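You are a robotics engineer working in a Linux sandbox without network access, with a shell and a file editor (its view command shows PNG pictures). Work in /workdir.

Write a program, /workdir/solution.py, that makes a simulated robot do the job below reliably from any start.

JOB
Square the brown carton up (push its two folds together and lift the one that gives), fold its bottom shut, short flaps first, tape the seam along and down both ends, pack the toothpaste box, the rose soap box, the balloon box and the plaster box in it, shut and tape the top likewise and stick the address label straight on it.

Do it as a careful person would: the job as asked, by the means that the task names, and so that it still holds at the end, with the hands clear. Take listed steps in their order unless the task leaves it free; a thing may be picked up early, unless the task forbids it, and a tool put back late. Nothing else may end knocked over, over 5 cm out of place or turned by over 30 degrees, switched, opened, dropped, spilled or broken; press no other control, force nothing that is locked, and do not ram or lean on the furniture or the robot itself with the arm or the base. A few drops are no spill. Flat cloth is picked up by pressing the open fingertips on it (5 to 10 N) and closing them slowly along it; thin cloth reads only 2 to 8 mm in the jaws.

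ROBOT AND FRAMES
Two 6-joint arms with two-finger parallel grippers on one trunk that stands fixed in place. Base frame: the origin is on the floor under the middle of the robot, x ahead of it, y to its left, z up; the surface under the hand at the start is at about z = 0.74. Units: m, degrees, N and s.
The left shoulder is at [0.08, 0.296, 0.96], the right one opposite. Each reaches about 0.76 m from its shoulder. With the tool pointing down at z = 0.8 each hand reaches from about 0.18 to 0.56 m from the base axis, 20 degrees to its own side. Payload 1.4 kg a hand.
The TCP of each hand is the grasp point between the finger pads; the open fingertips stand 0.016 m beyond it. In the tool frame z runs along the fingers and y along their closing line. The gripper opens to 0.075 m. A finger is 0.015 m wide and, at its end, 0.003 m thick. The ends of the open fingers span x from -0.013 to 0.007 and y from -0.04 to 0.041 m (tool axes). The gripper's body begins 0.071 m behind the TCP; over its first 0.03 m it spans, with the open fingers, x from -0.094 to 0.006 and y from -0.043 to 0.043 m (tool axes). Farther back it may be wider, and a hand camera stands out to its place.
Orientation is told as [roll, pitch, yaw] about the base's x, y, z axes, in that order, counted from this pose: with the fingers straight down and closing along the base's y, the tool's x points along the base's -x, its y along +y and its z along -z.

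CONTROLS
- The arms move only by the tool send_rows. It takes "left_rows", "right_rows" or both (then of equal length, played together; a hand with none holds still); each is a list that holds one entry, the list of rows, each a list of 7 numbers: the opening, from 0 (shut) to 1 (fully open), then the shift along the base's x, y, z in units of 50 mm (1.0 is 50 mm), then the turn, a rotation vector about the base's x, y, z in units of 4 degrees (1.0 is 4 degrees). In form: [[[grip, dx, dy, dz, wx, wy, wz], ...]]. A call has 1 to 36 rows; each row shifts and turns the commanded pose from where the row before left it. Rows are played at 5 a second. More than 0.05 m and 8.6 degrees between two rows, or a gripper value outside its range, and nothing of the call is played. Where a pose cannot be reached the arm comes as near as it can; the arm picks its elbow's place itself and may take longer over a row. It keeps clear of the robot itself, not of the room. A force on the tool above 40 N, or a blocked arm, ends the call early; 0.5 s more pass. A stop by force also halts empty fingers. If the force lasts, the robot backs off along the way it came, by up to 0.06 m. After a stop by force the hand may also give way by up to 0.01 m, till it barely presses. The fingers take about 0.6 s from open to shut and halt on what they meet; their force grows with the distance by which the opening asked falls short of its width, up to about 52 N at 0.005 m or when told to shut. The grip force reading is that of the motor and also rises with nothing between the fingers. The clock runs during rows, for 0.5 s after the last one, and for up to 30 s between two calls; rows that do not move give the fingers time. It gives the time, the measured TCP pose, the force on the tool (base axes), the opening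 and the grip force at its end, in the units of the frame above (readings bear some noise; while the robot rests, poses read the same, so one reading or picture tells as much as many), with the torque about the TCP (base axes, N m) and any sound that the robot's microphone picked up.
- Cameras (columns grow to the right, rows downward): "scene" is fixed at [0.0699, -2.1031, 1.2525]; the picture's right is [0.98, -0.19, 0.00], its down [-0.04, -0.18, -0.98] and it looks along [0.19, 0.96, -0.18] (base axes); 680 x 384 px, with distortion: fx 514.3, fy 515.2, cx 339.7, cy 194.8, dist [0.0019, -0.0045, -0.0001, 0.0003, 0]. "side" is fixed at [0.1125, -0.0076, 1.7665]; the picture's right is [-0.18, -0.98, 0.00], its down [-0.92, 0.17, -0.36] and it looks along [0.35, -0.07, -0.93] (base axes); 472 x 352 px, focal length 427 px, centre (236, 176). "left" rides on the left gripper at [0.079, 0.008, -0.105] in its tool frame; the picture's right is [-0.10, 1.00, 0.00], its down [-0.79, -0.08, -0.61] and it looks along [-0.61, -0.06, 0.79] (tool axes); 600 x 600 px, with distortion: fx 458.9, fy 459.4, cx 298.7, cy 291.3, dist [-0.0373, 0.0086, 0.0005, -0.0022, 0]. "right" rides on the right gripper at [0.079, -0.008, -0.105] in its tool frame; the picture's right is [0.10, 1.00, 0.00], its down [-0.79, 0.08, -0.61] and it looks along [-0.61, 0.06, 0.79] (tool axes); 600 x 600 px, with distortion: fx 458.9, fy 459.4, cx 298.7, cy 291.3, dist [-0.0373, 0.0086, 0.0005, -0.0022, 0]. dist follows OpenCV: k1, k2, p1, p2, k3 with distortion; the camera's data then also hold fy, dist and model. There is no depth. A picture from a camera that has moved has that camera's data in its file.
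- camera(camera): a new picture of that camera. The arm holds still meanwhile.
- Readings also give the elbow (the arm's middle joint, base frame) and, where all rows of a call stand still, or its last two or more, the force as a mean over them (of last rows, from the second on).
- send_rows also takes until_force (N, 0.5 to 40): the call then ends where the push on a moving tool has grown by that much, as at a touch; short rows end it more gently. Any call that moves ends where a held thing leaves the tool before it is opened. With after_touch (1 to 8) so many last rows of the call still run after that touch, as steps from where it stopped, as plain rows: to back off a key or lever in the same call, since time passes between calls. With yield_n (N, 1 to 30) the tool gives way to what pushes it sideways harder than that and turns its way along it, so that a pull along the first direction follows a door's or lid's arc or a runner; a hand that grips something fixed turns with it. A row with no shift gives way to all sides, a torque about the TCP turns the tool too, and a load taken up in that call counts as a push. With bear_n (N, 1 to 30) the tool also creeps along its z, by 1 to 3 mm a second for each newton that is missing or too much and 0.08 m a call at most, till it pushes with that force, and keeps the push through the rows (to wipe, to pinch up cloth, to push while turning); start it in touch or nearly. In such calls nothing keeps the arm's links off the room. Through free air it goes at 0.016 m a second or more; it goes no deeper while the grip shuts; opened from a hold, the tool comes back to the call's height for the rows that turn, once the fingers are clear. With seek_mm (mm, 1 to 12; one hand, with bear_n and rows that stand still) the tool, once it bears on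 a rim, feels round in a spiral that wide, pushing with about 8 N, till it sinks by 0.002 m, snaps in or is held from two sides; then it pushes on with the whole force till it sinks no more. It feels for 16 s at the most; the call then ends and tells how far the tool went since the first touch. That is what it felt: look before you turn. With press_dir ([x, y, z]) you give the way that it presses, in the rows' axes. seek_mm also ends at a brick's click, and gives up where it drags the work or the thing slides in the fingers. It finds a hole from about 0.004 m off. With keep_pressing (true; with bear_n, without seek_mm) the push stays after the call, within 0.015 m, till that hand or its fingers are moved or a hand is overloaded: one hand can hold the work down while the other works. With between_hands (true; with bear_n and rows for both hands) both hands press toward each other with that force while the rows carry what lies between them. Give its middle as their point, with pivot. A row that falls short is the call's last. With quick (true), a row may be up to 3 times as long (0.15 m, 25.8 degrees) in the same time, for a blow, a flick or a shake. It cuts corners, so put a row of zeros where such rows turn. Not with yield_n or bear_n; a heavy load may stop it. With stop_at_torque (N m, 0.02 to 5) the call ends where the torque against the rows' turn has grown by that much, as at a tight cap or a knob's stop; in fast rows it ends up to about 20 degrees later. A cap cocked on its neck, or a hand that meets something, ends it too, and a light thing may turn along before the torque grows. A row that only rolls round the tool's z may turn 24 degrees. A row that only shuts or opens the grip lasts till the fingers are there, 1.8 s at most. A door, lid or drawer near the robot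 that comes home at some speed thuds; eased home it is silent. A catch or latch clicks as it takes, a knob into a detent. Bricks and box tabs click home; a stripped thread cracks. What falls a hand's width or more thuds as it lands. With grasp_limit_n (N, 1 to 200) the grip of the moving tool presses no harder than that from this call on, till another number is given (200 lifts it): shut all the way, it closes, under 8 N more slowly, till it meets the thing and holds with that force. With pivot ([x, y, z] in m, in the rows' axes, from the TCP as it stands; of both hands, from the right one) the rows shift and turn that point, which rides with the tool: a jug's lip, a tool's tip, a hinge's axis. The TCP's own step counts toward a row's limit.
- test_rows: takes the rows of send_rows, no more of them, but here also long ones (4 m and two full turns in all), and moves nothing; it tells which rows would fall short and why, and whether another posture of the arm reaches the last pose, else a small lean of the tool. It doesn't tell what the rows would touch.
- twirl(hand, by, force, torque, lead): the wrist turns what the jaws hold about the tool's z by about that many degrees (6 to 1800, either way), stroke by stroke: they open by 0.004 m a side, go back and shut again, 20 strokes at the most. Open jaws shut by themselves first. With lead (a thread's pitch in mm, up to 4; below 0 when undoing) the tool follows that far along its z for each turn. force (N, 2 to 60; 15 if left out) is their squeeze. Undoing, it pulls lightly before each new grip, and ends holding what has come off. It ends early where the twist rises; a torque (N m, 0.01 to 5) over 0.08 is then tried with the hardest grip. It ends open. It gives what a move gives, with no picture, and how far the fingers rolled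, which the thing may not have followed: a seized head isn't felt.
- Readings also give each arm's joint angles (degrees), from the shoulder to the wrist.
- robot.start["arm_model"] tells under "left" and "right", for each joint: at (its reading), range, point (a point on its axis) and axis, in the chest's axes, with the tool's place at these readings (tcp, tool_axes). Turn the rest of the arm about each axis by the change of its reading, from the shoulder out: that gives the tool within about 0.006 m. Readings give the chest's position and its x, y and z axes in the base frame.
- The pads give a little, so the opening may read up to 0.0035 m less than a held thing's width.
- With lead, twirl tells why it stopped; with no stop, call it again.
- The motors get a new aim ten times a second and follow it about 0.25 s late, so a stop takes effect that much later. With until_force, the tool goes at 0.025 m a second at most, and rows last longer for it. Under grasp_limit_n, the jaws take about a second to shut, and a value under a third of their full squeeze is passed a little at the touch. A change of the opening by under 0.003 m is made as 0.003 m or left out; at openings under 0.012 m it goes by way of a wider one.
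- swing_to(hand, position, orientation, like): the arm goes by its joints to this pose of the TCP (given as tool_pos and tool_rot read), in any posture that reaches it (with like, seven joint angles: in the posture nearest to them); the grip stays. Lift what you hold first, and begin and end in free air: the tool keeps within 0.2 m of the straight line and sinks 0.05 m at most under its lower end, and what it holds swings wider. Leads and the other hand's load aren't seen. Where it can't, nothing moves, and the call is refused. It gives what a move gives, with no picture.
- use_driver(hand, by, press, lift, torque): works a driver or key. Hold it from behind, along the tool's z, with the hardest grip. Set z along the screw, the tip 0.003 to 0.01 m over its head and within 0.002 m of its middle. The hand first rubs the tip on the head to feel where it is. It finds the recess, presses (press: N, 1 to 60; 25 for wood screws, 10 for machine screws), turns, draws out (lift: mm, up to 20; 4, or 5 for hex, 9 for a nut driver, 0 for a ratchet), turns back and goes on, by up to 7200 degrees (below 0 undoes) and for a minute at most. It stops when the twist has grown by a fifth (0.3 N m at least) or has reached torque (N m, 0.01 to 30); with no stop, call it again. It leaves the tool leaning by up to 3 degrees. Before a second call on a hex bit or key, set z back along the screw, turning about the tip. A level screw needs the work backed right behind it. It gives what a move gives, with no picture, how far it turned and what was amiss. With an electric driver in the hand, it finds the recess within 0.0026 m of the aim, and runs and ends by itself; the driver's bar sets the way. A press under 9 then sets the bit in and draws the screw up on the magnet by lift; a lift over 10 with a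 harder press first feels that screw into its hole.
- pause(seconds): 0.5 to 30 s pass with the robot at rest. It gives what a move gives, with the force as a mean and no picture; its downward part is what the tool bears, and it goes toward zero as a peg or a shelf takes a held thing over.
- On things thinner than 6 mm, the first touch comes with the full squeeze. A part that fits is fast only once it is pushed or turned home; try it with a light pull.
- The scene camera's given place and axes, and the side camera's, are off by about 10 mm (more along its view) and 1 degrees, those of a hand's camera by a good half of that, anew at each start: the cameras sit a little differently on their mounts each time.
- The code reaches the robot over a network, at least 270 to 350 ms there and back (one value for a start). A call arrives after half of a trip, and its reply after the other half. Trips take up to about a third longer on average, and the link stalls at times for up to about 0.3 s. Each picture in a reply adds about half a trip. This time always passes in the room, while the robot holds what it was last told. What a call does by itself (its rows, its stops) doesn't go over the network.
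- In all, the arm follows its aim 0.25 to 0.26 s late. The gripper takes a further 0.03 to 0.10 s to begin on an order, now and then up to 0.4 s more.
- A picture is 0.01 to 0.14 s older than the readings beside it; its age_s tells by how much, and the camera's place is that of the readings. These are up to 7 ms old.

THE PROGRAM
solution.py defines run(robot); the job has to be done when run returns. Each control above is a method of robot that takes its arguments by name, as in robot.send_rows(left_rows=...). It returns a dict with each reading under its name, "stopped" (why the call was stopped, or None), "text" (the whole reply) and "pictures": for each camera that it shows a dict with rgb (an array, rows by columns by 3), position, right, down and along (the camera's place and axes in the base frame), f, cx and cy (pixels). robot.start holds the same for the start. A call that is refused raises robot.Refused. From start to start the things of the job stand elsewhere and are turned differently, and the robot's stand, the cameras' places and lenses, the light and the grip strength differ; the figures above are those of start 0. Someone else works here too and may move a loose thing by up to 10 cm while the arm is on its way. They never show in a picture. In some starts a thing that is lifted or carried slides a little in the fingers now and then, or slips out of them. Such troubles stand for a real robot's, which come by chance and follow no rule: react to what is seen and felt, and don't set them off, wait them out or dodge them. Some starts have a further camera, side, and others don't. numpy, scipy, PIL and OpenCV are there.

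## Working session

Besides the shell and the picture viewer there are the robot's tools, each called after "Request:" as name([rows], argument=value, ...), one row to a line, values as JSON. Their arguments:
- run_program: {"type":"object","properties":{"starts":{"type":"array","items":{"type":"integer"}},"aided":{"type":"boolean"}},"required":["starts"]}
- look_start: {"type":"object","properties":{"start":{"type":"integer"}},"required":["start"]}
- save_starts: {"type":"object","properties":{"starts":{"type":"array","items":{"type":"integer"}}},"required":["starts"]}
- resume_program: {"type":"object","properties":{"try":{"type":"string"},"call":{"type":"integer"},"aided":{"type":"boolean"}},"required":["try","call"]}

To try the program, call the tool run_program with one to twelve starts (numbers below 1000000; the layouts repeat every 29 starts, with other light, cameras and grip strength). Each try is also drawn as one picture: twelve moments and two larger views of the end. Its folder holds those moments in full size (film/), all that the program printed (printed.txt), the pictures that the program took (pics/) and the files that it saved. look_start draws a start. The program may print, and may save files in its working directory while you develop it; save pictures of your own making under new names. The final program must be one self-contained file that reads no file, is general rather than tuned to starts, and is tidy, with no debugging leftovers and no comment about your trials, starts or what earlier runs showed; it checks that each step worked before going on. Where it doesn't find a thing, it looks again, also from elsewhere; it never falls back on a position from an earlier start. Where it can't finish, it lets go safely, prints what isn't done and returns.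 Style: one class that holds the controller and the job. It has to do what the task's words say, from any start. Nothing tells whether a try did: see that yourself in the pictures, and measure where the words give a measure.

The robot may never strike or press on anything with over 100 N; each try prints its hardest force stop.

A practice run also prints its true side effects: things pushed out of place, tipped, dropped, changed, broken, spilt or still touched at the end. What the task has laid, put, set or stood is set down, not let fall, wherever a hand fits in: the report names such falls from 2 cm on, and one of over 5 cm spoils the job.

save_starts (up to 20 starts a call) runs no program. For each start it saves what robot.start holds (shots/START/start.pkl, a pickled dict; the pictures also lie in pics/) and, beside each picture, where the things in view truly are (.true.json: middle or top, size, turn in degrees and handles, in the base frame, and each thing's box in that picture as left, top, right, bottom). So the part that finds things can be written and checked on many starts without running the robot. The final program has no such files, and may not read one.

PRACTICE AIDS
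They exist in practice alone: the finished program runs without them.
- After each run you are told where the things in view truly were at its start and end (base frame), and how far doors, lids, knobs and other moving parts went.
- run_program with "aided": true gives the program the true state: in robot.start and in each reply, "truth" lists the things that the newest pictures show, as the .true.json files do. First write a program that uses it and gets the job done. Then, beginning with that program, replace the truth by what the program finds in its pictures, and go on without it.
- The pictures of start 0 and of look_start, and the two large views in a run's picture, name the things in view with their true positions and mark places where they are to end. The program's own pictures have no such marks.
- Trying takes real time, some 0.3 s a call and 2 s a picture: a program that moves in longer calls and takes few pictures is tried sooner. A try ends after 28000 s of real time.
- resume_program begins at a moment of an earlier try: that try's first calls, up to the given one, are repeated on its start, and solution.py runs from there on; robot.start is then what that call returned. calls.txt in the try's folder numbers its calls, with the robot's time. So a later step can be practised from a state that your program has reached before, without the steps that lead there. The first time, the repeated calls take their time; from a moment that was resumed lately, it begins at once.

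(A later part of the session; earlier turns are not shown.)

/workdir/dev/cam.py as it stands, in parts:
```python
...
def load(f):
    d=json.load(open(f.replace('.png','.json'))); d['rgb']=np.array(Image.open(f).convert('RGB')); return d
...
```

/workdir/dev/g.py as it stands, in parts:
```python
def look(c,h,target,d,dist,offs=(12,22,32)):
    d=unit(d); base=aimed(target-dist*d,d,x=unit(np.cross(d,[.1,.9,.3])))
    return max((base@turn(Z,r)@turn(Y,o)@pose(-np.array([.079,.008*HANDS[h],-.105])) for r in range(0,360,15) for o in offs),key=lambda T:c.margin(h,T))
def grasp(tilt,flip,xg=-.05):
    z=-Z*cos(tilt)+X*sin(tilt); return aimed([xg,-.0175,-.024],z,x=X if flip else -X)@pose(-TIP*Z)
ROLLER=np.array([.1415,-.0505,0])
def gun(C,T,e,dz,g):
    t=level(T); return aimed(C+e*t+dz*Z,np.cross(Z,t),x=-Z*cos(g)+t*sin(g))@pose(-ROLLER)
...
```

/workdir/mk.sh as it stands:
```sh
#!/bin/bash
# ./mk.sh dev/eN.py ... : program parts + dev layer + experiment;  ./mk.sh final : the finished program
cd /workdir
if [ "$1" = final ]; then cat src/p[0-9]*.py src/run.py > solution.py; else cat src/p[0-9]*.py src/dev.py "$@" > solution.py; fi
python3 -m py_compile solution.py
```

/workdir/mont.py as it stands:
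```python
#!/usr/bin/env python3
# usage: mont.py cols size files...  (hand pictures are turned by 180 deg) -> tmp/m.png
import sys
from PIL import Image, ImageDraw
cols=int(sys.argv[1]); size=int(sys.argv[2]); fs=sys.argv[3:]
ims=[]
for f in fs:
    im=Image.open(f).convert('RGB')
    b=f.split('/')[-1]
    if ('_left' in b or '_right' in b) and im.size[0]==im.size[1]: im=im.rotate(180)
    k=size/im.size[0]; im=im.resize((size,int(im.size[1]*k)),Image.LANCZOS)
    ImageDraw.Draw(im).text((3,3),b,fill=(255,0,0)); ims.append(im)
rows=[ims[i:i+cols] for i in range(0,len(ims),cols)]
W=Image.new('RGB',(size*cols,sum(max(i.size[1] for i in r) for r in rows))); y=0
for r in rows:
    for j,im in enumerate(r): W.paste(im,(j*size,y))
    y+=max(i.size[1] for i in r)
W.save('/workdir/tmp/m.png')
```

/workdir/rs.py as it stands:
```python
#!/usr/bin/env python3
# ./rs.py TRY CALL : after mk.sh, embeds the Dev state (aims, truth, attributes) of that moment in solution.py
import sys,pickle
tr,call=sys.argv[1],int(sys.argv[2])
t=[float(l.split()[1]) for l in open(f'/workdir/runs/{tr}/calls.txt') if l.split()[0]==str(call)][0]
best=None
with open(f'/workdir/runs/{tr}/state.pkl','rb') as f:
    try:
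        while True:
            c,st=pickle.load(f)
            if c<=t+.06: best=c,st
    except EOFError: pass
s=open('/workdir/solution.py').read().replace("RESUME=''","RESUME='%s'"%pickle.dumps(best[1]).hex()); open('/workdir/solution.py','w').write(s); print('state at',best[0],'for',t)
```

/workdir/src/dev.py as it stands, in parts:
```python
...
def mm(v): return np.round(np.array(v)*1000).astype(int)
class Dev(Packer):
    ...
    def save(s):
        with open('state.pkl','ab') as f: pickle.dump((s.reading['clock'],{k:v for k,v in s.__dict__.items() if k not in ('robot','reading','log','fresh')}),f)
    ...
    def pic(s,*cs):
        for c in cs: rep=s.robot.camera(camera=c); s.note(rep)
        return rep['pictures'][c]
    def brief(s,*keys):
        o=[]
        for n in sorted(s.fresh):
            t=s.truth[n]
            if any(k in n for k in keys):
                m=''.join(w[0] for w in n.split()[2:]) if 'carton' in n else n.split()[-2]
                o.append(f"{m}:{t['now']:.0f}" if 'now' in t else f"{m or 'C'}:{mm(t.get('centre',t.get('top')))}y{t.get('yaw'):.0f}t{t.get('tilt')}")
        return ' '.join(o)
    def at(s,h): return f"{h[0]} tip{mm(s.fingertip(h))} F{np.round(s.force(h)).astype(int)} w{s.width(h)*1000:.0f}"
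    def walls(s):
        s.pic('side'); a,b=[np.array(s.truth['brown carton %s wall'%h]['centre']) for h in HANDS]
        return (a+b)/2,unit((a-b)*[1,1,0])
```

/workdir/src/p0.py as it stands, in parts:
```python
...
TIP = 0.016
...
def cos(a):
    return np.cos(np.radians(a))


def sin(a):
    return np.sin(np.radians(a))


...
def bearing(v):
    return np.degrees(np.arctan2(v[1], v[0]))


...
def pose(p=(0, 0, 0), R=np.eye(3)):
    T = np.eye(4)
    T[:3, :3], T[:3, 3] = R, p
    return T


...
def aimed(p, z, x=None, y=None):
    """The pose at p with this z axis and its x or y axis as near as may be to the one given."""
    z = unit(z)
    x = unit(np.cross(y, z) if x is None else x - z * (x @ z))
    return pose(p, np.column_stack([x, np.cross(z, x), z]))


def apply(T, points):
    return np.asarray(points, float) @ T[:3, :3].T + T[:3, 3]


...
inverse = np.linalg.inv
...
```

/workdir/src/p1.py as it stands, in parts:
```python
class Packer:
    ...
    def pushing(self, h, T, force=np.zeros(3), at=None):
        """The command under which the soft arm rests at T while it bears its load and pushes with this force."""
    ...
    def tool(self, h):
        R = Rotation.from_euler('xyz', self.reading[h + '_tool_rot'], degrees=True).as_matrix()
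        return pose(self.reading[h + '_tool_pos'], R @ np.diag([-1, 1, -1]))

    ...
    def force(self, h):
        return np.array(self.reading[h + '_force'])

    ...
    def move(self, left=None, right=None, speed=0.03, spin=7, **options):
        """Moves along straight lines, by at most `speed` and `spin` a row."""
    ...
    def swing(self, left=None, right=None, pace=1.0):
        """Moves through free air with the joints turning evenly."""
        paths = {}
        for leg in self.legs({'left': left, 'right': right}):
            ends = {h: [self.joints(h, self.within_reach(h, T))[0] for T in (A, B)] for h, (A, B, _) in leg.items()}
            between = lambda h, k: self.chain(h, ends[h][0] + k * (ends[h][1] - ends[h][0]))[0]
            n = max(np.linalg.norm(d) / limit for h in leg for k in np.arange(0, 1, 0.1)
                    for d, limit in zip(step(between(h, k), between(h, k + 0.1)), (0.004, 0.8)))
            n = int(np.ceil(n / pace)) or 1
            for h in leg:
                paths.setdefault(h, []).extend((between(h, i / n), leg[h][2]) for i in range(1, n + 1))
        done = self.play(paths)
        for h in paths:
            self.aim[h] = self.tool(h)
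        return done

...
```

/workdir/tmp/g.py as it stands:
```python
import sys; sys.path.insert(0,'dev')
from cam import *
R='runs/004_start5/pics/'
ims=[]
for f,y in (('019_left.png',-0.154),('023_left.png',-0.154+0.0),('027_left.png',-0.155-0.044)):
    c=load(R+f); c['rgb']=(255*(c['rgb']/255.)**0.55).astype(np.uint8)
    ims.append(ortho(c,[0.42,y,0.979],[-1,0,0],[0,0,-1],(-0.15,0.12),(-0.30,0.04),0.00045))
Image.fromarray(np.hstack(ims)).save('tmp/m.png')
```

View /workdir/tmp/m.png

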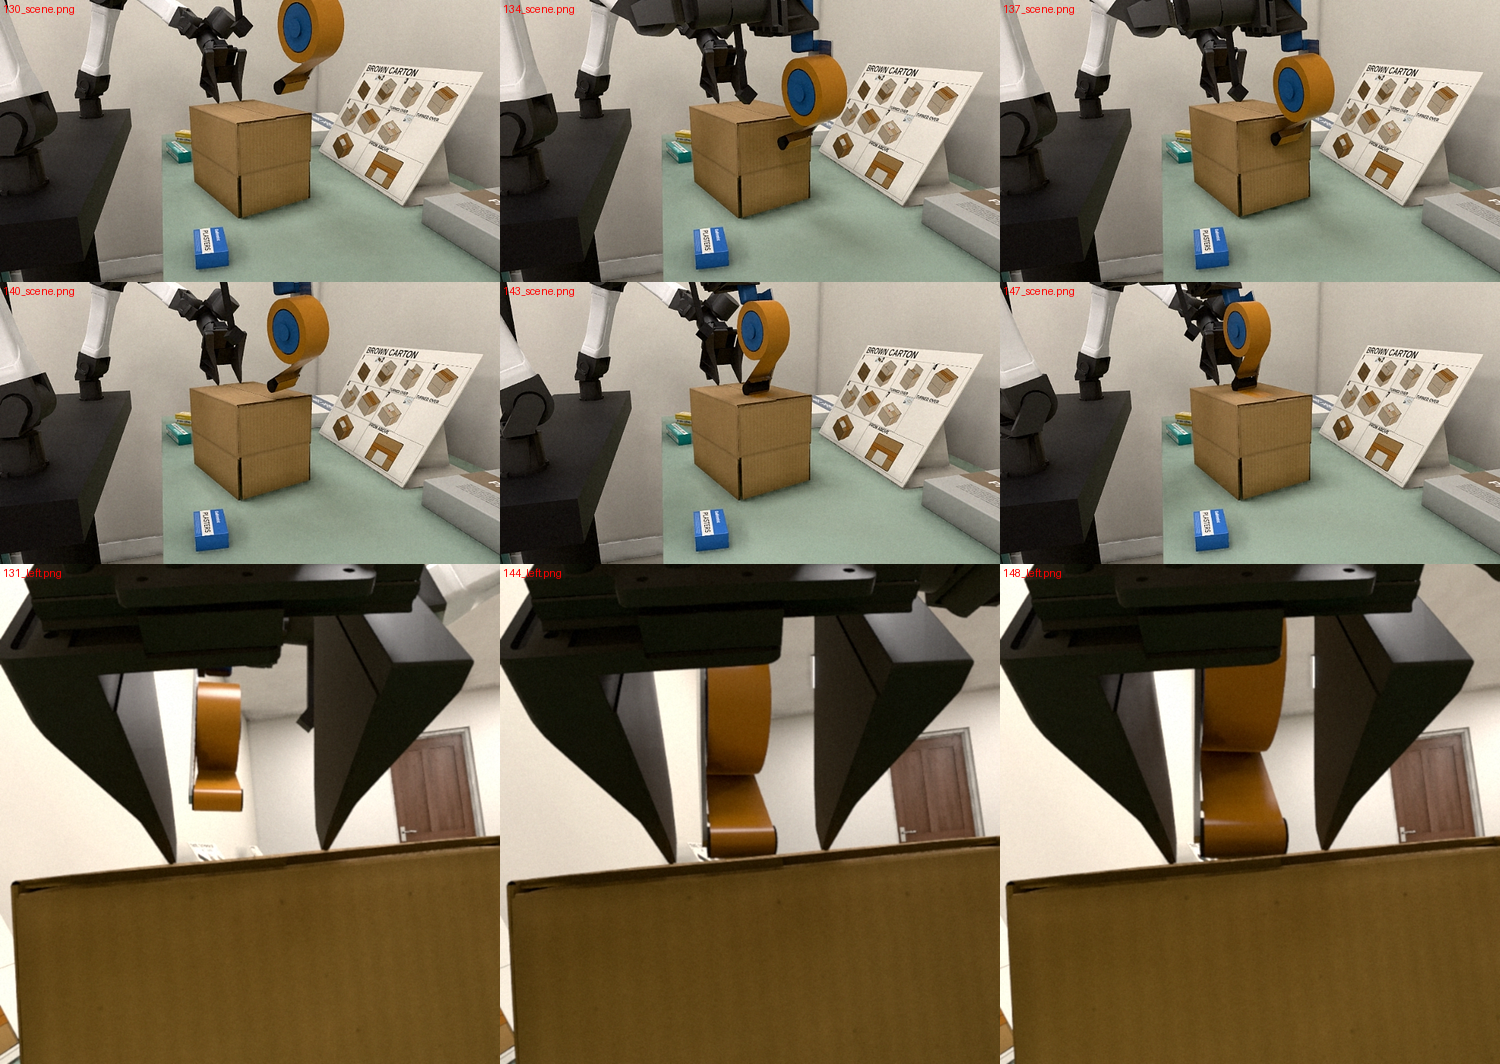

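```bash
cd /workdir && python3 - <<'E'
s=open('src/p1.py').read()
s=s.replace("""        for h in paths:
            self.aim[h] = self.tool(h)
        return done""","""        for h in paths:
            self.aim[h] = self.pushing(h, self.tool(h))
        return done""")
open('src/p1.py','w').write(s)
E
cat > dev/t.py <<'E'
def tp(c,C,u):
    H=grasp(0,1); c.load['right']=(4.7,apply(inverse(H),[.02,0,0])); T=bearing(u); f=np.cross(u,Z)
    def G(e,dz,g,F=(0,0),s=0):
        P=gun(C+s*f,T,e,dz,g); return c.pushing('right',P@H,F[0]*u-F[1]*Z,apply(P,ROLLER))
    def rep(tag,*cs):
        P=c.tool('right')@inverse(H); r=apply(P,ROLLER)-C; c.pic('side',*cs)
        print(tag,'e,f,z',mm([r@u,r@f,r[2]]),'g',round(np.degrees(np.arctan2(P[:3,0]@u,-P[2,0]))),np.round(c.force('right')).astype(int),c.brief('inside','front bottom','back bottom'),*[n for n in c.fresh if 'tape' in n and 'gun' not in n])
        return r@u,r[2]
    return G,rep,f
E
cat > dev/e22.py <<'E'
def run(robot):
    c=Dev(robot); C,u=c.walls(); C[2]=.929; G,rep,f=tp(c,C,u); c.C,c.u=C,u
    c.swing(right=G(-.19,.04,5),pace=.7); c.move(right=G(-.15,.04,5)); rep('hover','left')
    c.move(right=[G(-.17,.02,5),G(-.165,-.06,5)]); rep('air')
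    c.move(right=[G(-.135,-.06,5),G(-.135,-.06,5,(6,0))],speed=.005); rep('press','scene')
    c.move(right=[G(-.135,-.04,5,(6,-1))],speed=.005); rep('up','scene')
    c.move(right=[G(-.135,-.015,0,(5,-3))],speed=.005); rep('edge','scene')
    c.move(right=[G(-.131,.002,-5,(4,1)),G(-.123,.004,-10,(4,5)),G(-.09,.004,-20,(4,8))],speed=.005); rep('top','scene')
    c.move(right=G(.0,.004,-25,(4,12)),speed=.006); rep('mid','scene','left')
    c.move(left=pose(.06*u+.04*Z)@c.tool('left'),speed=.01); rep('off','scene','left')
    c.swing(left=look(c,'left',C+.1*u,-u*.9-.4*Z+.25*f,.33)); rep('away','left')
    c.move(right=G(.05,.004,-25,(4,15)),speed=.006); rep('on','left')
    c.move(right=G(.10,.004,-25,(4,15)),speed=.006); rep('on','left')
E
./mk.sh dev/g.py dev/t.py dev/e22.py && ./rs.py 043_start3 94
```

```text
state at 189.5 for 189.8
```

Request:
resume_program(try="043_start3", call=94, aided=true)

```text
start 3: the program ran to its end; ended at 238 s after 36 calls; force stops 0; side effects: sa gun is still touched; picture: runs/045_start3/film.png
truly, at the start (base frame, m): toothpaste box middle [0.31, 0.191, 0.756], turned 104.0 degrees; brown carton inside top [0.405, -0.005, 0.828], turned -90.0 degrees; rose soap box middle [0.419, 0.245, 0.755], turned 168.0 degrees; balloon box middle [0.351, 0.367, 0.758], turned 138.0 degrees; plaster box middle [0.335, -0.37, 0.753], turned -93.0 degrees; address label middle [0.535, 0.24, 0.815], turned -90.0 degrees; blue tape gun middle [0.484, -0.441, 0.769], turned 10.0 degrees; brown carton right bottom flap middle [0.36, -0.21, 0.745], turned to -0.0 degrees (shut 90.0, open 0.0); brown carton back bottom flap middle [0.356, -0.175, 0.752], turned to 0.0 degrees (shut 90.0, open 0.0); brown carton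 right wall middle [0.45, -0.21, 0.745], turned to 2.0 degrees (shut 90.0, open 0.0); brown carton back wall middle [0.45, -0.175, 0.752], turned to 178.0 degrees (shut 90.0, open 0.0); brown carton right top flap middle [0.54, -0.21, 0.745], turned to -0.0 degrees (shut 90.0, open 0.0); brown carton back top flap middle [0.544, -0.175, 0.752], turned to 0.0 degrees (shut 90.0, open 0.0)
truly, at the end (base frame, m): brown carton middle [0.302, 0.136, 0.878], turned -82.0 degrees; toothpaste box middle [0.282, 0.322, 0.756], turned 99.0 degrees; brown carton inside top [0.388, 0.148, 0.923], turned -82.0 degrees; plaster box middle [0.335, -0.37, 0.753], turned -93.0 degrees; address label middle [0.535, 0.24, 0.815], turned -90.0 degrees; blue tape gun middle [0.396, 0.003, 1.038], turned -86.0 degrees; brown carton front bottom flap middle [0.336, 0.142, 0.955], turned to 52.7 degrees (shut 90.0, open 0.0); brown carton right bottom flap middle [0.398, 0.07, 0.928], turned to 87.5 degrees (shut 90.0, open 0.0); brown carton back bottom flap middle [0.44, 0.156, 0.955], turned to 52.7 degrees (shut 90.0, open 0.0); brown carton left bottom flap middle [0.377, 0.226, 0.926], turned to 87.5 degrees (shut 90.0, open 0.0); brown carton right wall middle [0.404, 0.027, 0.88], turned to 89.9 degrees (shut 90.0, open 0.0); brown carton back wall middle [0.474, 0.159, 0.878], turned to 90.1 degrees (shut 90.0, open 0.0); brown carton left wall middle [0.372, 0.268, 0.876], turned to 89.9 degrees (shut 90.0, open 0.0); brown carton front top flap middle [0.303, 0.134, 0.785], turned to 0.9 degrees (shut 90.0, open 0.0); brown carton right top flap middle [0.404, 0.025, 0.79], turned to 0.2 degrees (shut 90.0, open 0.0); brown carton left top flap middle [0.372, 0.265, 0.787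], turned to 2.8 degrees (shut 90.0, open 0.0)
truly, parts that move: brown carton right bottom flap turns from 90 (shut) to 0 (open) degrees: -0 at the start, -0 to 90 on the way, 87.5 at the end; brown carton back bottom flap turns from 90 (shut) to 0 (open) degrees: 0 at the start, 0 to 90.3 on the way, 52.7 at the end; brown carton right wall turns from 90 (shut) to 0 (open) degrees: 2 at the start, 2 to 92.1 on the way, 89.9 at the end; brown carton back wall turns from 90 (shut) to 0 (open) degrees: 178 at the start, 87.9 to 178 on the way, 90.1 at the end; brown carton right top flap turns from 90 (shut) to 0 (open) degrees: -0 at the start, -0 to 0.2 on the way, 0.2 at the end; brown carton back top flap turns from 90 (shut) to 0 (open) degrees: 0 at the start, -6.9 to 0 on the way, -0.7 at the end; brown carton left bottom flap turns from 90 (shut) to 0 (open) degrees: 90 at the start, 87.5 to 90 on the way, 87.5 at the end; brown carton left wall turns from 90 (shut) to 0 (open) degrees: 92.1 at the start, 89.9 to 92.1 on the way, 89.9 at the end
hover e,f,z [-149    3   41] g 5 [ 2 -1 -3] bbf:90 fbf:90 i:[ 454 -123  921]y-74tNone
air e,f,z [-164   -3  -57] g 5 [ 0  0 -3] bbf:90 fbf:90 i:[ 454 -123  921]y-74tNone
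press e,f,z [-132    3  -58] g 4 [ 0 -6 -3] bbf:90 fbf:90 i:[ 451 -112  928]y-74tNone
up e,f,z [-127    2  -38] g 5 [ 1 -4 -5] bbf:90 fbf:90 i:[ 448 -106  931]y-75tNone
   >> 211s heard: rip
edge e,f,z [-124    9   -3] g 1 [ 0 -4 -4] bbf:90 fbf:90 i:[ 448 -105  931]y-75tNone
   >> 218s heard: rip, rip
top e,f,z [-109  -29  -19] g -24 [ 2 -7 -2] bbf:90 fbf:90 i:[439 -94 934]y-79tNone
mid e,f,z [-72 -40  -1] g -38 [  3 -15   4] bbf:89 fbf:90 i:[420 -74 942]y-82tNone
off e,f,z [ 28 -28 -35] g -21 [ 0 -1 -3] bbf:53 fbf:57 i:[408  52 921]y-80tNone
away e,f,z [ 28 -28 -35] g -21 [ 0 -2 -2] bbf:53 fbf:53 i:[408  52 921]y-80tNone
on e,f,z [ 73 -31 -40] g -22 [ 0 -1 -4] bbf:53 fbf:53 i:[396  99 921]y-81tNone
on e,f,z [123 -26 -35] g -22 [-1 -2 -4] bbf:53 fbf:53 i:[388 148 923]y-82tNone
```

```bash
cd /workdir && ./mont.py 3 500 $(ls runs/045_start3/pics/*scene.png | head -6) $(ls runs/045_start3/pics/*left.png | tail -5 | head -3)
```

```text
(no output)
```

View /workdir/tmp/m.png

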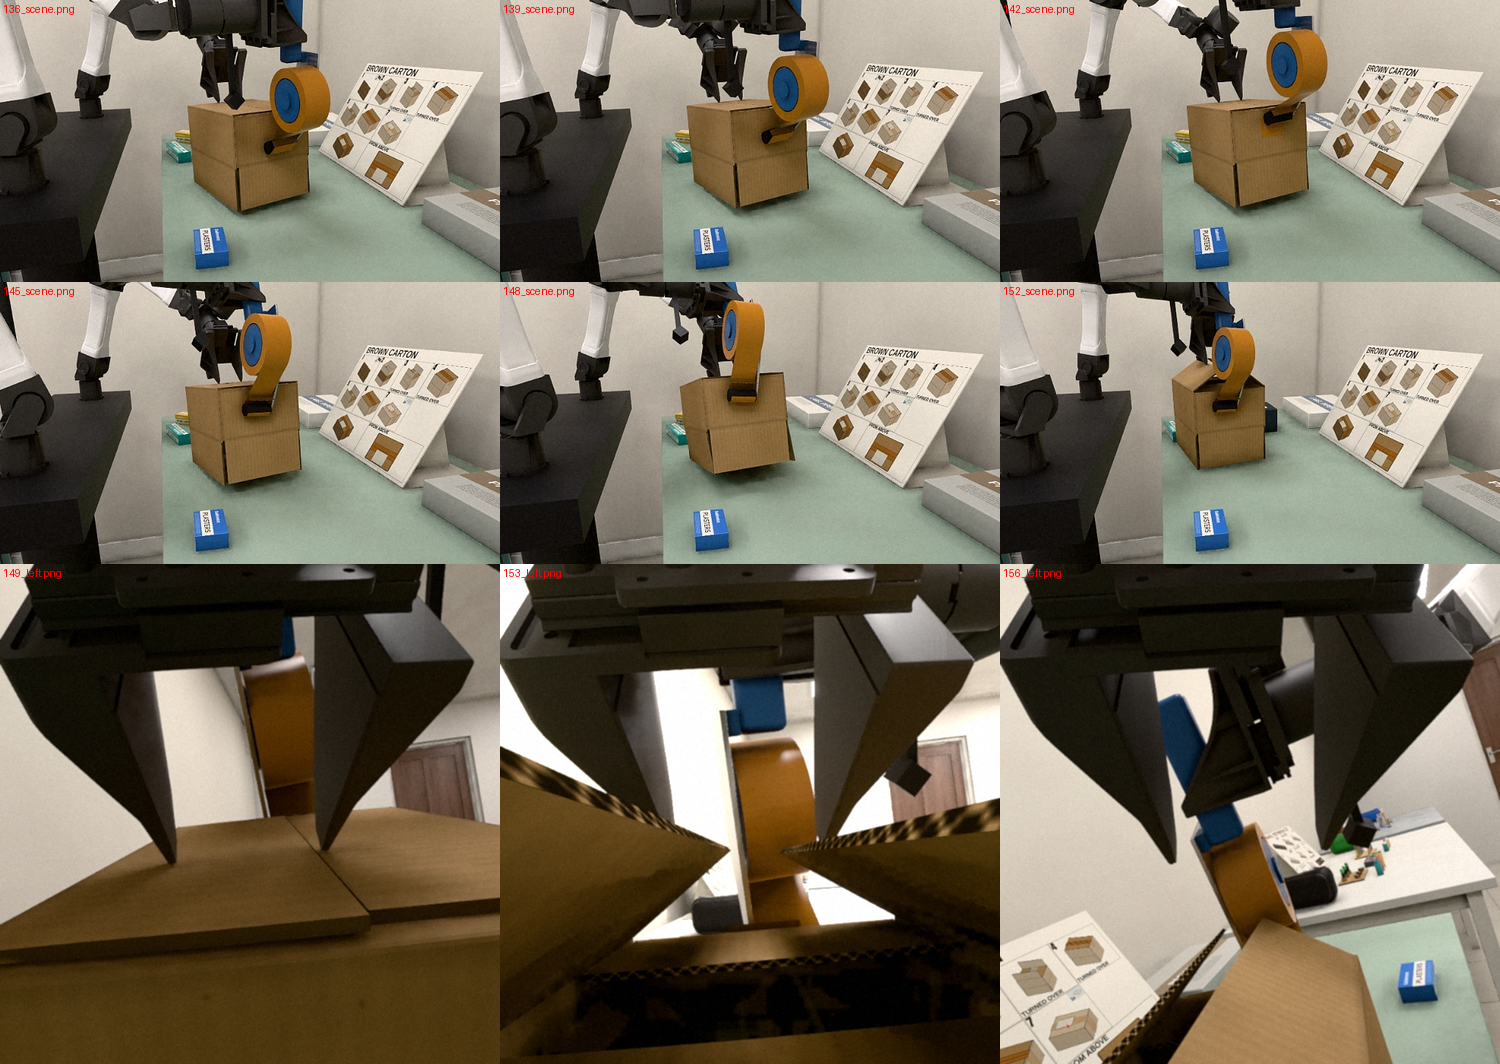

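```bash
cd /workdir
cat >> dev/t.py <<'E'
def hold(c,C,u,e,z=0,F=0,lam=40,gap=.07):
    return c.pushing('left',aimed(C+e*u+z*Z,-Z*cos(lam)-u*sin(lam),x=u)@pose(-TIP*Z),-F*Z),gap/.075
E
cat > dev/e23.py <<'E'
def run(robot):
    c=Dev(robot); C,u=c.walls(); C[2]=.929
    c.move(left=[hold(c,C,u,.10,.02,lam=55),hold(c,C,u,.10,.08,lam=45)],speed=.015); C,u=c.walls(); C[2]=.929; print(c.brief('bottom flap'))
    c.move(left=[hold(c,C,u,-.03,.08),hold(c,C,u,-.03,.05)]); c.move(left=[hold(c,C,u,-.03,.035,6),hold(c,C,u,-.03,0,15),hold(c,C,u,-.03,0,22)],speed=.008)
    C,u=c.walls(); C[2]=.929; G,rep,f=tp(c,C,u); c.C,c.u=C,u; print(c.at('left'),c.brief('bottom flap'))
    c.swing(right=G(-.19,.04,5),pace=.7); c.move(right=G(-.15,.04,5)); rep('hover','left')
    c.move(right=[G(-.17,.02,5),G(-.165,-.06,5)]); rep('air')
    c.move(right=[G(-.135,-.06,5),G(-.135,-.06,5,(6,0))],speed=.005); e0,_=rep('press','scene')
    for z in np.arange(-.02,.05,.008):
        c.move(right=G(-.135,z,5,(5,-2)),speed=.005); e,_=rep('up')
        if e>e0+.010: break
    c.pic('scene')
    c.move(right=[G(-.11,.012,2,(4,1)),G(-.10,.008,0,(4,6)),G(-.08,.008,0,(4,10))],speed=.005); rep('top','scene','left')
    c.move(right=G(-.08,.008,0,(1,18)),speed=.006); rep('firm')
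    c.move(left=[hold(c,C,u,-.03,0,0),hold(c,C,u,.0,.06,0)],speed=.01); rep('off','scene','left')
E
./mk.sh dev/g.py dev/t.py dev/e23.py && ./rs.py 043_start3 94
```

```text
state at 189.5 for 189.8
```

Request:
resume_program(try="043_start3", call=94, aided=true)

```text
start 3: the program ran to its end; ended at 237 s after 32 calls; force stops 0; side effects: sa gun is still touched; picture: runs/046_start3/film.png
truly, at the start (base frame, m): toothpaste box middle [0.31, 0.191, 0.756], turned 104.0 degrees; brown carton inside top [0.405, -0.005, 0.828], turned -90.0 degrees; rose soap box middle [0.419, 0.245, 0.755], turned 168.0 degrees; balloon box middle [0.351, 0.367, 0.758], turned 138.0 degrees; plaster box middle [0.335, -0.37, 0.753], turned -93.0 degrees; address label middle [0.535, 0.24, 0.815], turned -90.0 degrees; blue tape gun middle [0.484, -0.441, 0.769], turned 10.0 degrees; brown carton right bottom flap middle [0.36, -0.21, 0.745], turned to -0.0 degrees (shut 90.0, open 0.0); brown carton back bottom flap middle [0.356, -0.175, 0.752], turned to 0.0 degrees (shut 90.0, open 0.0); brown carton right wall middle [0.45, -0.21, 0.745], turned to 2.0 degrees (shut 90.0, open 0.0); brown carton back wall middle [0.45, -0.175, 0.752], turned to 178.0 degrees (shut 90.0, open 0.0); brown carton right top flap middle [0.54, -0.21, 0.745], turned to -0.0 degrees (shut 90.0, open 0.0); brown carton back top flap middle [0.544, -0.175, 0.752], turned to 0.0 degrees (shut 90.0, open 0.0)
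truly, at the end (base frame, m): brown carton middle [0.374, -0.146, 0.876], turned -74.0 degrees; toothpaste box middle [0.31, 0.191, 0.756], turned 104.0 degrees; brown carton inside top [0.457, -0.121, 0.921], turned -74.0 degrees; rose soap box middle [0.419, 0.245, 0.755], turned 168.0 degrees; balloon box middle [0.351, 0.367, 0.758], turned 138.0 degrees; plaster box middle [0.335, -0.37, 0.753], turned -93.0 degrees; address label middle [0.535, 0.24, 0.815], turned -90.0 degrees; brown carton front bottom flap middle [0.415, -0.133, 0.927], turned to 90.3 degrees (shut 90.0, open 0.0); brown carton back bottom flap middle [0.497, -0.103, 0.927], turned to 90.3 degrees (shut 90.0, open 0.0); blue tape gun middle [0.475, -0.229, 1.075], turned 104.0 degrees; brown carton left bottom flap middle [0.436, -0.042, 0.923], turned to 90.0 degrees (shut 90.0, open 0.0); brown carton right bottom flap middle [0.477, -0.194, 0.923], turned to 90.0 degrees (shut 90.0, open 0.0); brown carton back wall middle [0.539, -0.091, 0.876], turned to 88.0 degrees (shut 90.0, open 0.0); brown carton right wall middle [0.491, -0.235, 0.876], turned to 92.0 degrees (shut 90.0, open 0.0); brown carton front top flap middle [0.373, -0.146, 0.783], turned to -1.0 degrees (shut 90.0, open 0.0); brown carton back top flap middle [0.539, -0.091, 0.783], turned to 0.2 degrees (shut 90.0, open 0.0)
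truly, parts that move: brown carton right bottom flap turns from 90 (shut) to 0 (open) degrees: -0 at the start, -0 to 90 on the way, 90 at the end; brown carton back bottom flap turns from 90 (shut) to 0 (open) degrees: 0 at the start, 0 to 90.3 on the way, 90.3 at the end; brown carton right wall turns from 90 (shut) to 0 (open) degrees: 2 at the start, 2 to 92.1 on the way, 92 at the end; brown carton back wall turns from 90 (shut) to 0 (open) degrees: 178 at the start, 87.9 to 178 on the way, 88 at the end; brown carton right top flap turns from 90 (shut) to 0 (open) degrees: -0 at the start, -0 to -0 on the way, 0 at the end; brown carton back top flap turns from 90 (shut) to 0 (open) degrees: 0 at the start, 0 to 0.2 on the way, 0.2 at the end; brown carton left bottom flap turns from 90 (shut) to 0 (open) degrees: 90 at the start, 88.9 to 90 on the way, 90 at the end; brown carton left wall turns from 90 (shut) to 0 (open) degrees: 92.1 at the start, 92 to 92.1 on the way, 92 at the end
bbf:53 fbf:53 lbf:89 rbf:89
l tip[ 457 -140  926] F[-3  2 21] w69 bbf:90 fbf:90 lbf:90 rbf:90
hover e,f,z [-150    0   43] g 5 [ 2 -1 -3] bbf:90 fbf:90 i:[ 457 -121  921]y-74tNone
air e,f,z [-167    0  -59] g 5 [ 1 -1 -2] bbf:90 fbf:90 i:[ 457 -121  921]y-74tNone
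press e,f,z [-139    1  -58] g 4 [ 0 -6 -4] bbf:90 fbf:90 i:[ 457 -121  921]y-74tNone
   >> 218s heard: rip, rip
up e,f,z [-139    5  -14] g 3 [ 3 -6 -4] bbf:90 fbf:90 i:[ 457 -121  921]y-74tNone
up e,f,z [-139    6   -4] g 3 [ 1 -5 -4] bbf:90 fbf:90 i:[ 457 -121  921]y-74tNone
   >> 222s heard: rip
up e,f,z [-102    0    8] g 10 [ 1 -1 -5] bbf:90 fbf:90 i:[ 457 -121  921]y-74tNone
   >> 227s heard: snap, rip
top e,f,z [-55  -9   4] g 4 [ 2 -1  6] bbf:90 fbf:90 i:[ 457 -121  921]y-74tNone
firm e,f,z [-60 -13   0] g 4 [ 0  1 10] bbf:90 fbf:90 i:[ 457 -121  921]y-74tNone
off e,f,z [-60 -13   0] g 4 [ 0  1 11] bbf:90 fbf:90 i:[ 457 -121  921]y-74tNone
```

```bash
cd /workdir && ls runs | tail -2 && ./mont.py 3 500 $(ls runs/046_start3/pics/*scene.png) $(ls runs/046_start3/pics/*left.png | tail -2)
```

```text
045_start3
046_start3
```

View /workdir/tmp/m.png

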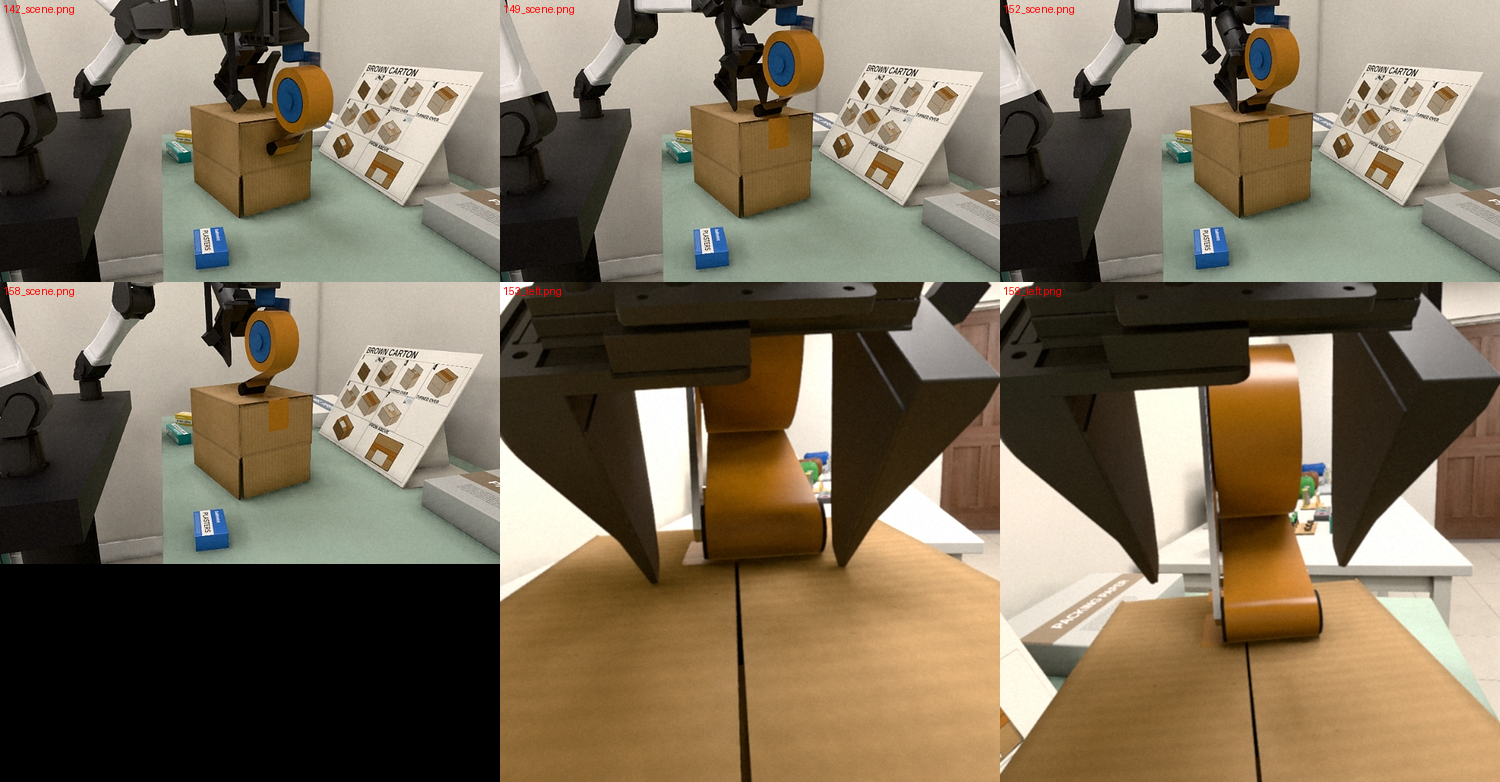

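```bash
cd /workdir && python3 -c "
from PIL import Image
ims=[Image.open('runs/046_start3/pics/%s_scene.png'%n).crop((320,90,440,210)).resize((480,480),Image.LANCZOS) for n in (149,152,158)]
W=Image.new('RGB',(1440,480))
for i,m in enumerate(ims): W.paste(m,(480*i,0))
W.save('tmp/m.png')"; tail -12 runs/046_start3/calls.txt | tr '\n' ';'
```

```text
115 221.9 s camera;116 222.4 s camera;117 227.2 s send_rows;118 227.5 s camera;119 227.9 s camera;120 228.4 s camera;121 230.8 s send_rows;122 231.1 s camera;123 234.9 s send_rows;124 235.2 s camera;125 235.8 s camera;126 236.2 s camera;
```

View /workdir/tmp/m.png

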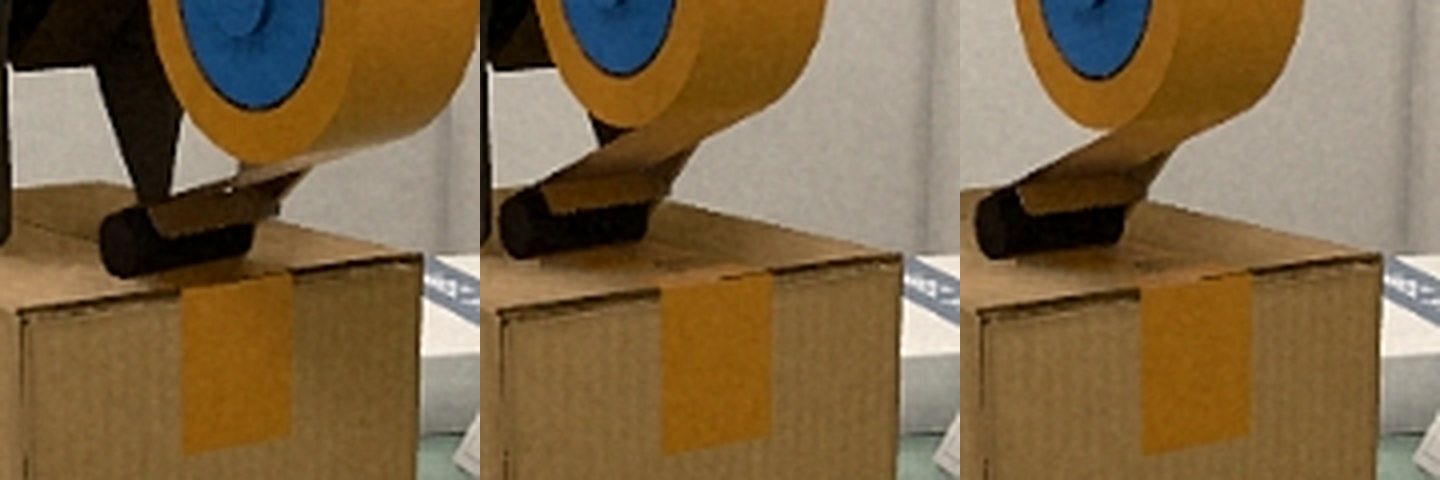

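```bash
cd /workdir && cat > dev/e24.py <<'E'
def run(robot):
    c=Dev(robot); C,u=c.C,c.u; G,rep,f=tp(c,C,u)
    c.move(left=hold(c,C,u,.2,.12,lam=50))
    c.swing(left=look(c,'left',C+.05*u,-u*.5-.4*Z-.7*f,.3))
    c.move(right=G(-.065,.008,-35,(1,18),.01),speed=.006,spin=4); rep('rot')
    c.move(right=G(-.03,.008,-35,(3,18),.01),speed=.006,spin=4); rep('roll','scene')
    e=-.03
    for g in (-25,-15,-8,0,8,16,24,32):
        e+=.006; c.move(right=G(e,.008,g,(3,18),.01),speed=.006,spin=3); rep('g%d'%g)
        if 'snap' in c.reading['text']: break
    c.pic('scene','left')
    c.move(right=G(e,.008,-30,(0,18),.01),speed=.006,spin=5)
    c.move(right=[G(e,.008,-30,(0,5),.01),G(e,.08,-30,(0,0),.01)],speed=.01); rep('lift','scene','left')
E
./mk.sh dev/g.py dev/t.py dev/e24.py && ./rs.py 046_start3 126
```

```text
state at 234.9 for 236.2
```

Request:
resume_program(try="046_start3", call=126, aided=true)

```text
start 3: the program ran to its end; ended at 267 s after 20 calls; force stops 0; side effects: sa gun is still touched; picture: runs/047_start3/film.png
truly, at the start (base frame, m): toothpaste box middle [0.31, 0.191, 0.756], turned 104.0 degrees; brown carton inside top [0.405, -0.005, 0.828], turned -90.0 degrees; rose soap box middle [0.419, 0.245, 0.755], turned 168.0 degrees; balloon box middle [0.351, 0.367, 0.758], turned 138.0 degrees; plaster box middle [0.335, -0.37, 0.753], turned -93.0 degrees; address label middle [0.535, 0.24, 0.815], turned -90.0 degrees; blue tape gun middle [0.484, -0.441, 0.769], turned 10.0 degrees; brown carton right bottom flap middle [0.36, -0.21, 0.745], turned to -0.0 degrees (shut 90.0, open 0.0); brown carton back bottom flap middle [0.356, -0.175, 0.752], turned to 0.0 degrees (shut 90.0, open 0.0); brown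 carton right wall middle [0.45, -0.21, 0.745], turned to 2.0 degrees (shut 90.0, open 0.0); brown carton back wall middle [0.45, -0.175, 0.752], turned to 178.0 degrees (shut 90.0, open 0.0); brown carton right top flap middle [0.54, -0.21, 0.745], turned to -0.0 degrees (shut 90.0, open 0.0); brown carton back top flap middle [0.544, -0.175, 0.752], turned to 0.0 degrees (shut 90.0, open 0.0)
truly, at the end (base frame, m): brown carton middle [0.374, -0.146, 0.876], turned -74.0 degrees; toothpaste box middle [0.31, 0.191, 0.756], turned 104.0 degrees; brown carton inside top [0.457, -0.121, 0.921], turned -74.0 degrees; rose soap box middle [0.419, 0.245, 0.755], turned 168.0 degrees; balloon box middle [0.351, 0.367, 0.758], turned 138.0 degrees; plaster box middle [0.335, -0.37, 0.753], turned -93.0 degrees; address label middle [0.535, 0.24, 0.815], turned -90.0 degrees; blue tape gun middle [0.449, -0.101, 1.157], turned -67.0 degrees; brown carton left bottom flap middle [0.435, -0.042, 0.923], turned to 90.0 degrees (shut 90.0, open 0.0); brown carton left wall middle [0.422, -0.001, 0.876], turned to 92.0 degrees (shut 90.0, open 0.0); brown carton back bottom flap middle [0.497, -0.103, 0.927], turned to 90.3 degrees (shut 90.0, open 0.0); brown carton back wall middle [0.539, -0.091, 0.876], turned to 88.0 degrees (shut 90.0, open 0.0); brown carton front bottom flap middle [0.415, -0.133, 0.927], turned to 90.3 degrees (shut 90.0, open 0.0); brown carton left top flap middle [0.422, -0.001, 0.787], turned to -0.0 degrees (shut 90.0, open 0.0); brown carton back top flap middle [0.539, -0.091, 0.783], turned to 0.1 degrees (shut 90.0, open 0.0); brown carton right bottom flap middle [0.477, -0.194, 0.923], turned to 90.0 degrees (shut 90.0, open 0.0)
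truly, parts that move: brown carton right bottom flap turns from 90 (shut) to 0 (open) degrees: -0 at the start, -0 to 90 on the way, 90 at the end; brown carton back bottom flap turns from 90 (shut) to 0 (open) degrees: 0 at the start, 0 to 90.3 on the way, 90.3 at the end; brown carton right wall turns from 90 (shut) to 0 (open) degrees: 2 at the start, 2 to 92.1 on the way, 92 at the end; brown carton back wall turns from 90 (shut) to 0 (open) degrees: 178 at the start, 87.9 to 178 on the way, 88 at the end; brown carton right top flap turns from 90 (shut) to 0 (open) degrees: -0 at the start, -0 to -0 on the way, 0 at the end; brown carton back top flap turns from 90 (shut) to 0 (open) degrees: 0 at the start, -1.1 to 1.7 on the way, 0.1 at the end; brown carton left bottom flap turns from 90 (shut) to 0 (open) degrees: 90 at the start, 88.9 to 90 on the way, 90 at the end; brown carton left wall turns from 90 (shut) to 0 (open) degrees: 92.1 at the start, 92 to 92.1 on the way, 92 at the end
   >> 247s heard: rip
rot e,f,z [-46  16   6] g -31 [-1 -1 13] bbf:90 fbf:90 i:[ 462 -120  921]y-74tNone
roll e,f,z [-13  16   8] g -32 [-1 -3 13] bbf:90 fbf:90 i:[ 458 -121  921]y-74tNone
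g-25 e,f,z [-7 13  5] g -23 [ 0 -1 12] bbf:90 fbf:90 i:[ 457 -121  921]y-74tNone
g-15 e,f,z [-2  9  3] g -12 [ 2 -1 10] bbf:90 fbf:90 i:[ 456 -122  921]y-74tNone
   >> 257s heard: snap, rip
g-8 e,f,z [5 5 1] g -5 [ 2  0 10] bbf:90 fbf:90 i:[ 455 -122  921]y-74tNone
   >> 266s heard: rip
lift e,f,z [-11  10  80] g -30 [ 0  1 -5] bbf:90 fbf:90 i:[ 457 -121  921]y-74tNone
```

```bash
cd /workdir && ./mont.py 2 680 $(ls runs/047_start3/pics/*scene.png | tail -2) $(ls runs/047_start3/pics/*left.png | tail -2)
```

```text
(no output)
```

View /workdir/tmp/m.png

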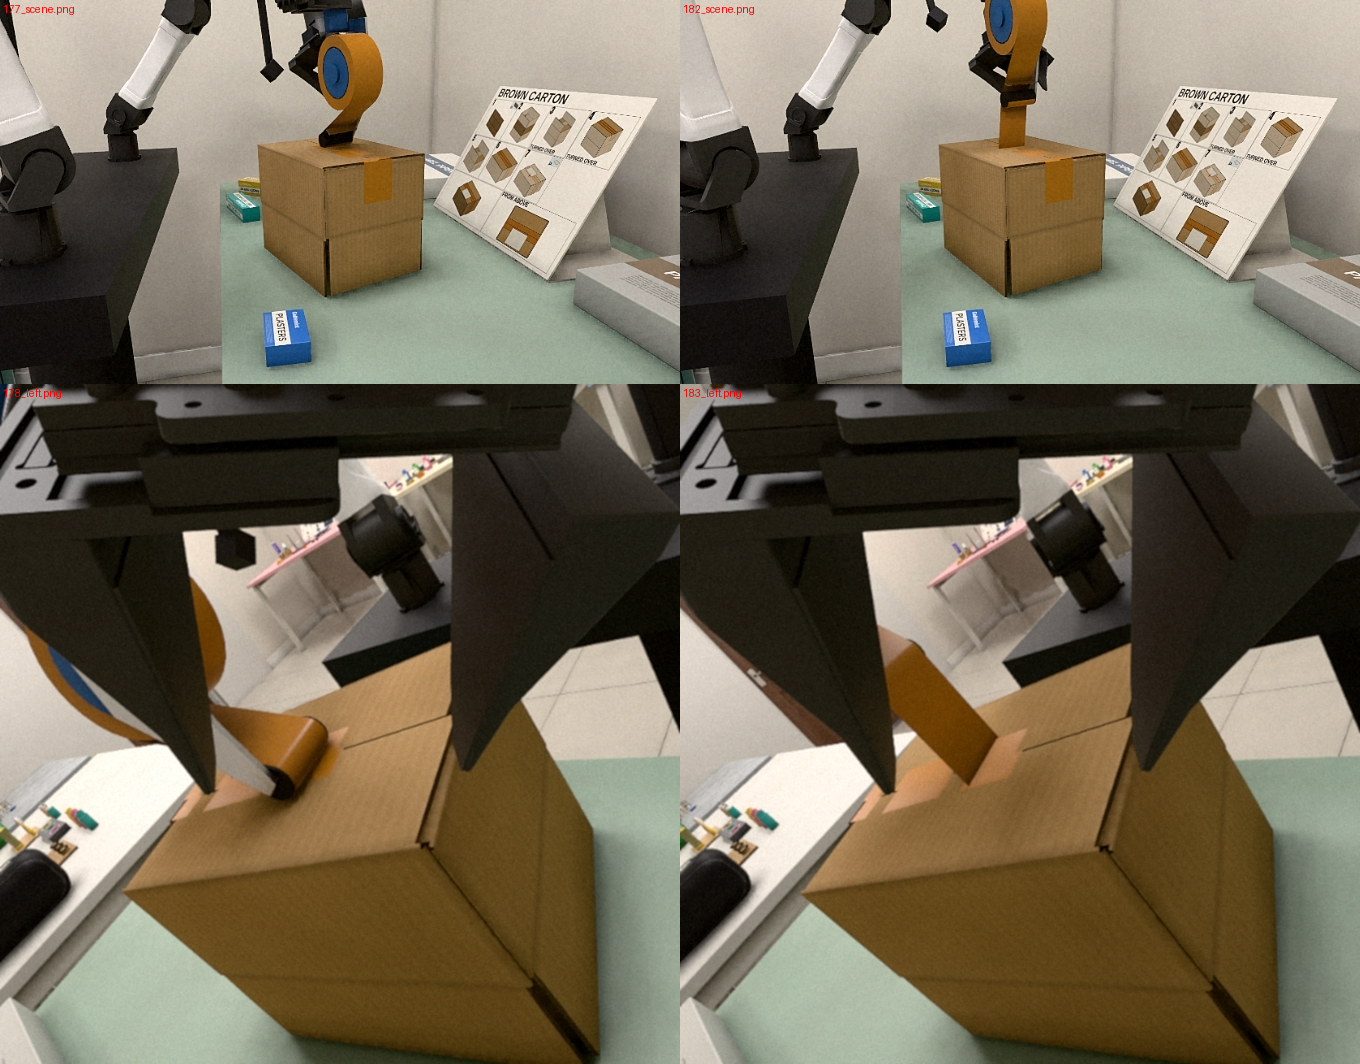

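```bash
cd /workdir
sed -n '127,136p' runs/047_start3/calls.txt | tr '\n' ';'
cat > dev/e25.py <<'E'
def run(robot):
    c=Dev(robot); C,u=c.C,c.u; G,rep,f=tp(c,C,u)
    c.swing(left=look(c,'left',C+.12*u-.03*Z,-u*.55+.05*Z-.8*f,.3))
    c.move(right=G(.03,.008,-40,(1,10),.0),speed=.008,spin=4); rep('roll')
    c.move(right=G(.095,.008,-45,(1,8),.0),speed=.008,spin=4); rep('roll','left')
    c.move(right=[G(.11,.010,-45,(1,2),.0),G(.12,.012,-45),G(.18,.012,-45)],speed=.006,spin=4); rep('over','left')
    for a in (20,40,60,75,90):
        c.move(right=G(.1235+.055*cos(a)+.012*sin(a),-.055*sin(a)+.012*cos(a),-48),speed=.006); rep('a%d'%a,'left')
    c.move(right=G(.13,-.055,-48,(-3,0)),speed=.006); rep('press','left')
    c.move(right=G(.18,-.04,-48),speed=.006); rep('off','left')
E
./mk.sh dev/g.py dev/t.py dev/e25.py && ./rs.py 047_start3 133
```

```text
127 238.8 s send_rows;128 241.6 s send_rows;129 247.1 s send_rows;130 247.4 s camera;131 250.0 s send_rows;132 250.3 s camera;133 250.8 s camera;134 252.9 s send_rows;135 253.2 s camera;136 255.1 s send_rows;state at 250.0 for 250.8
```

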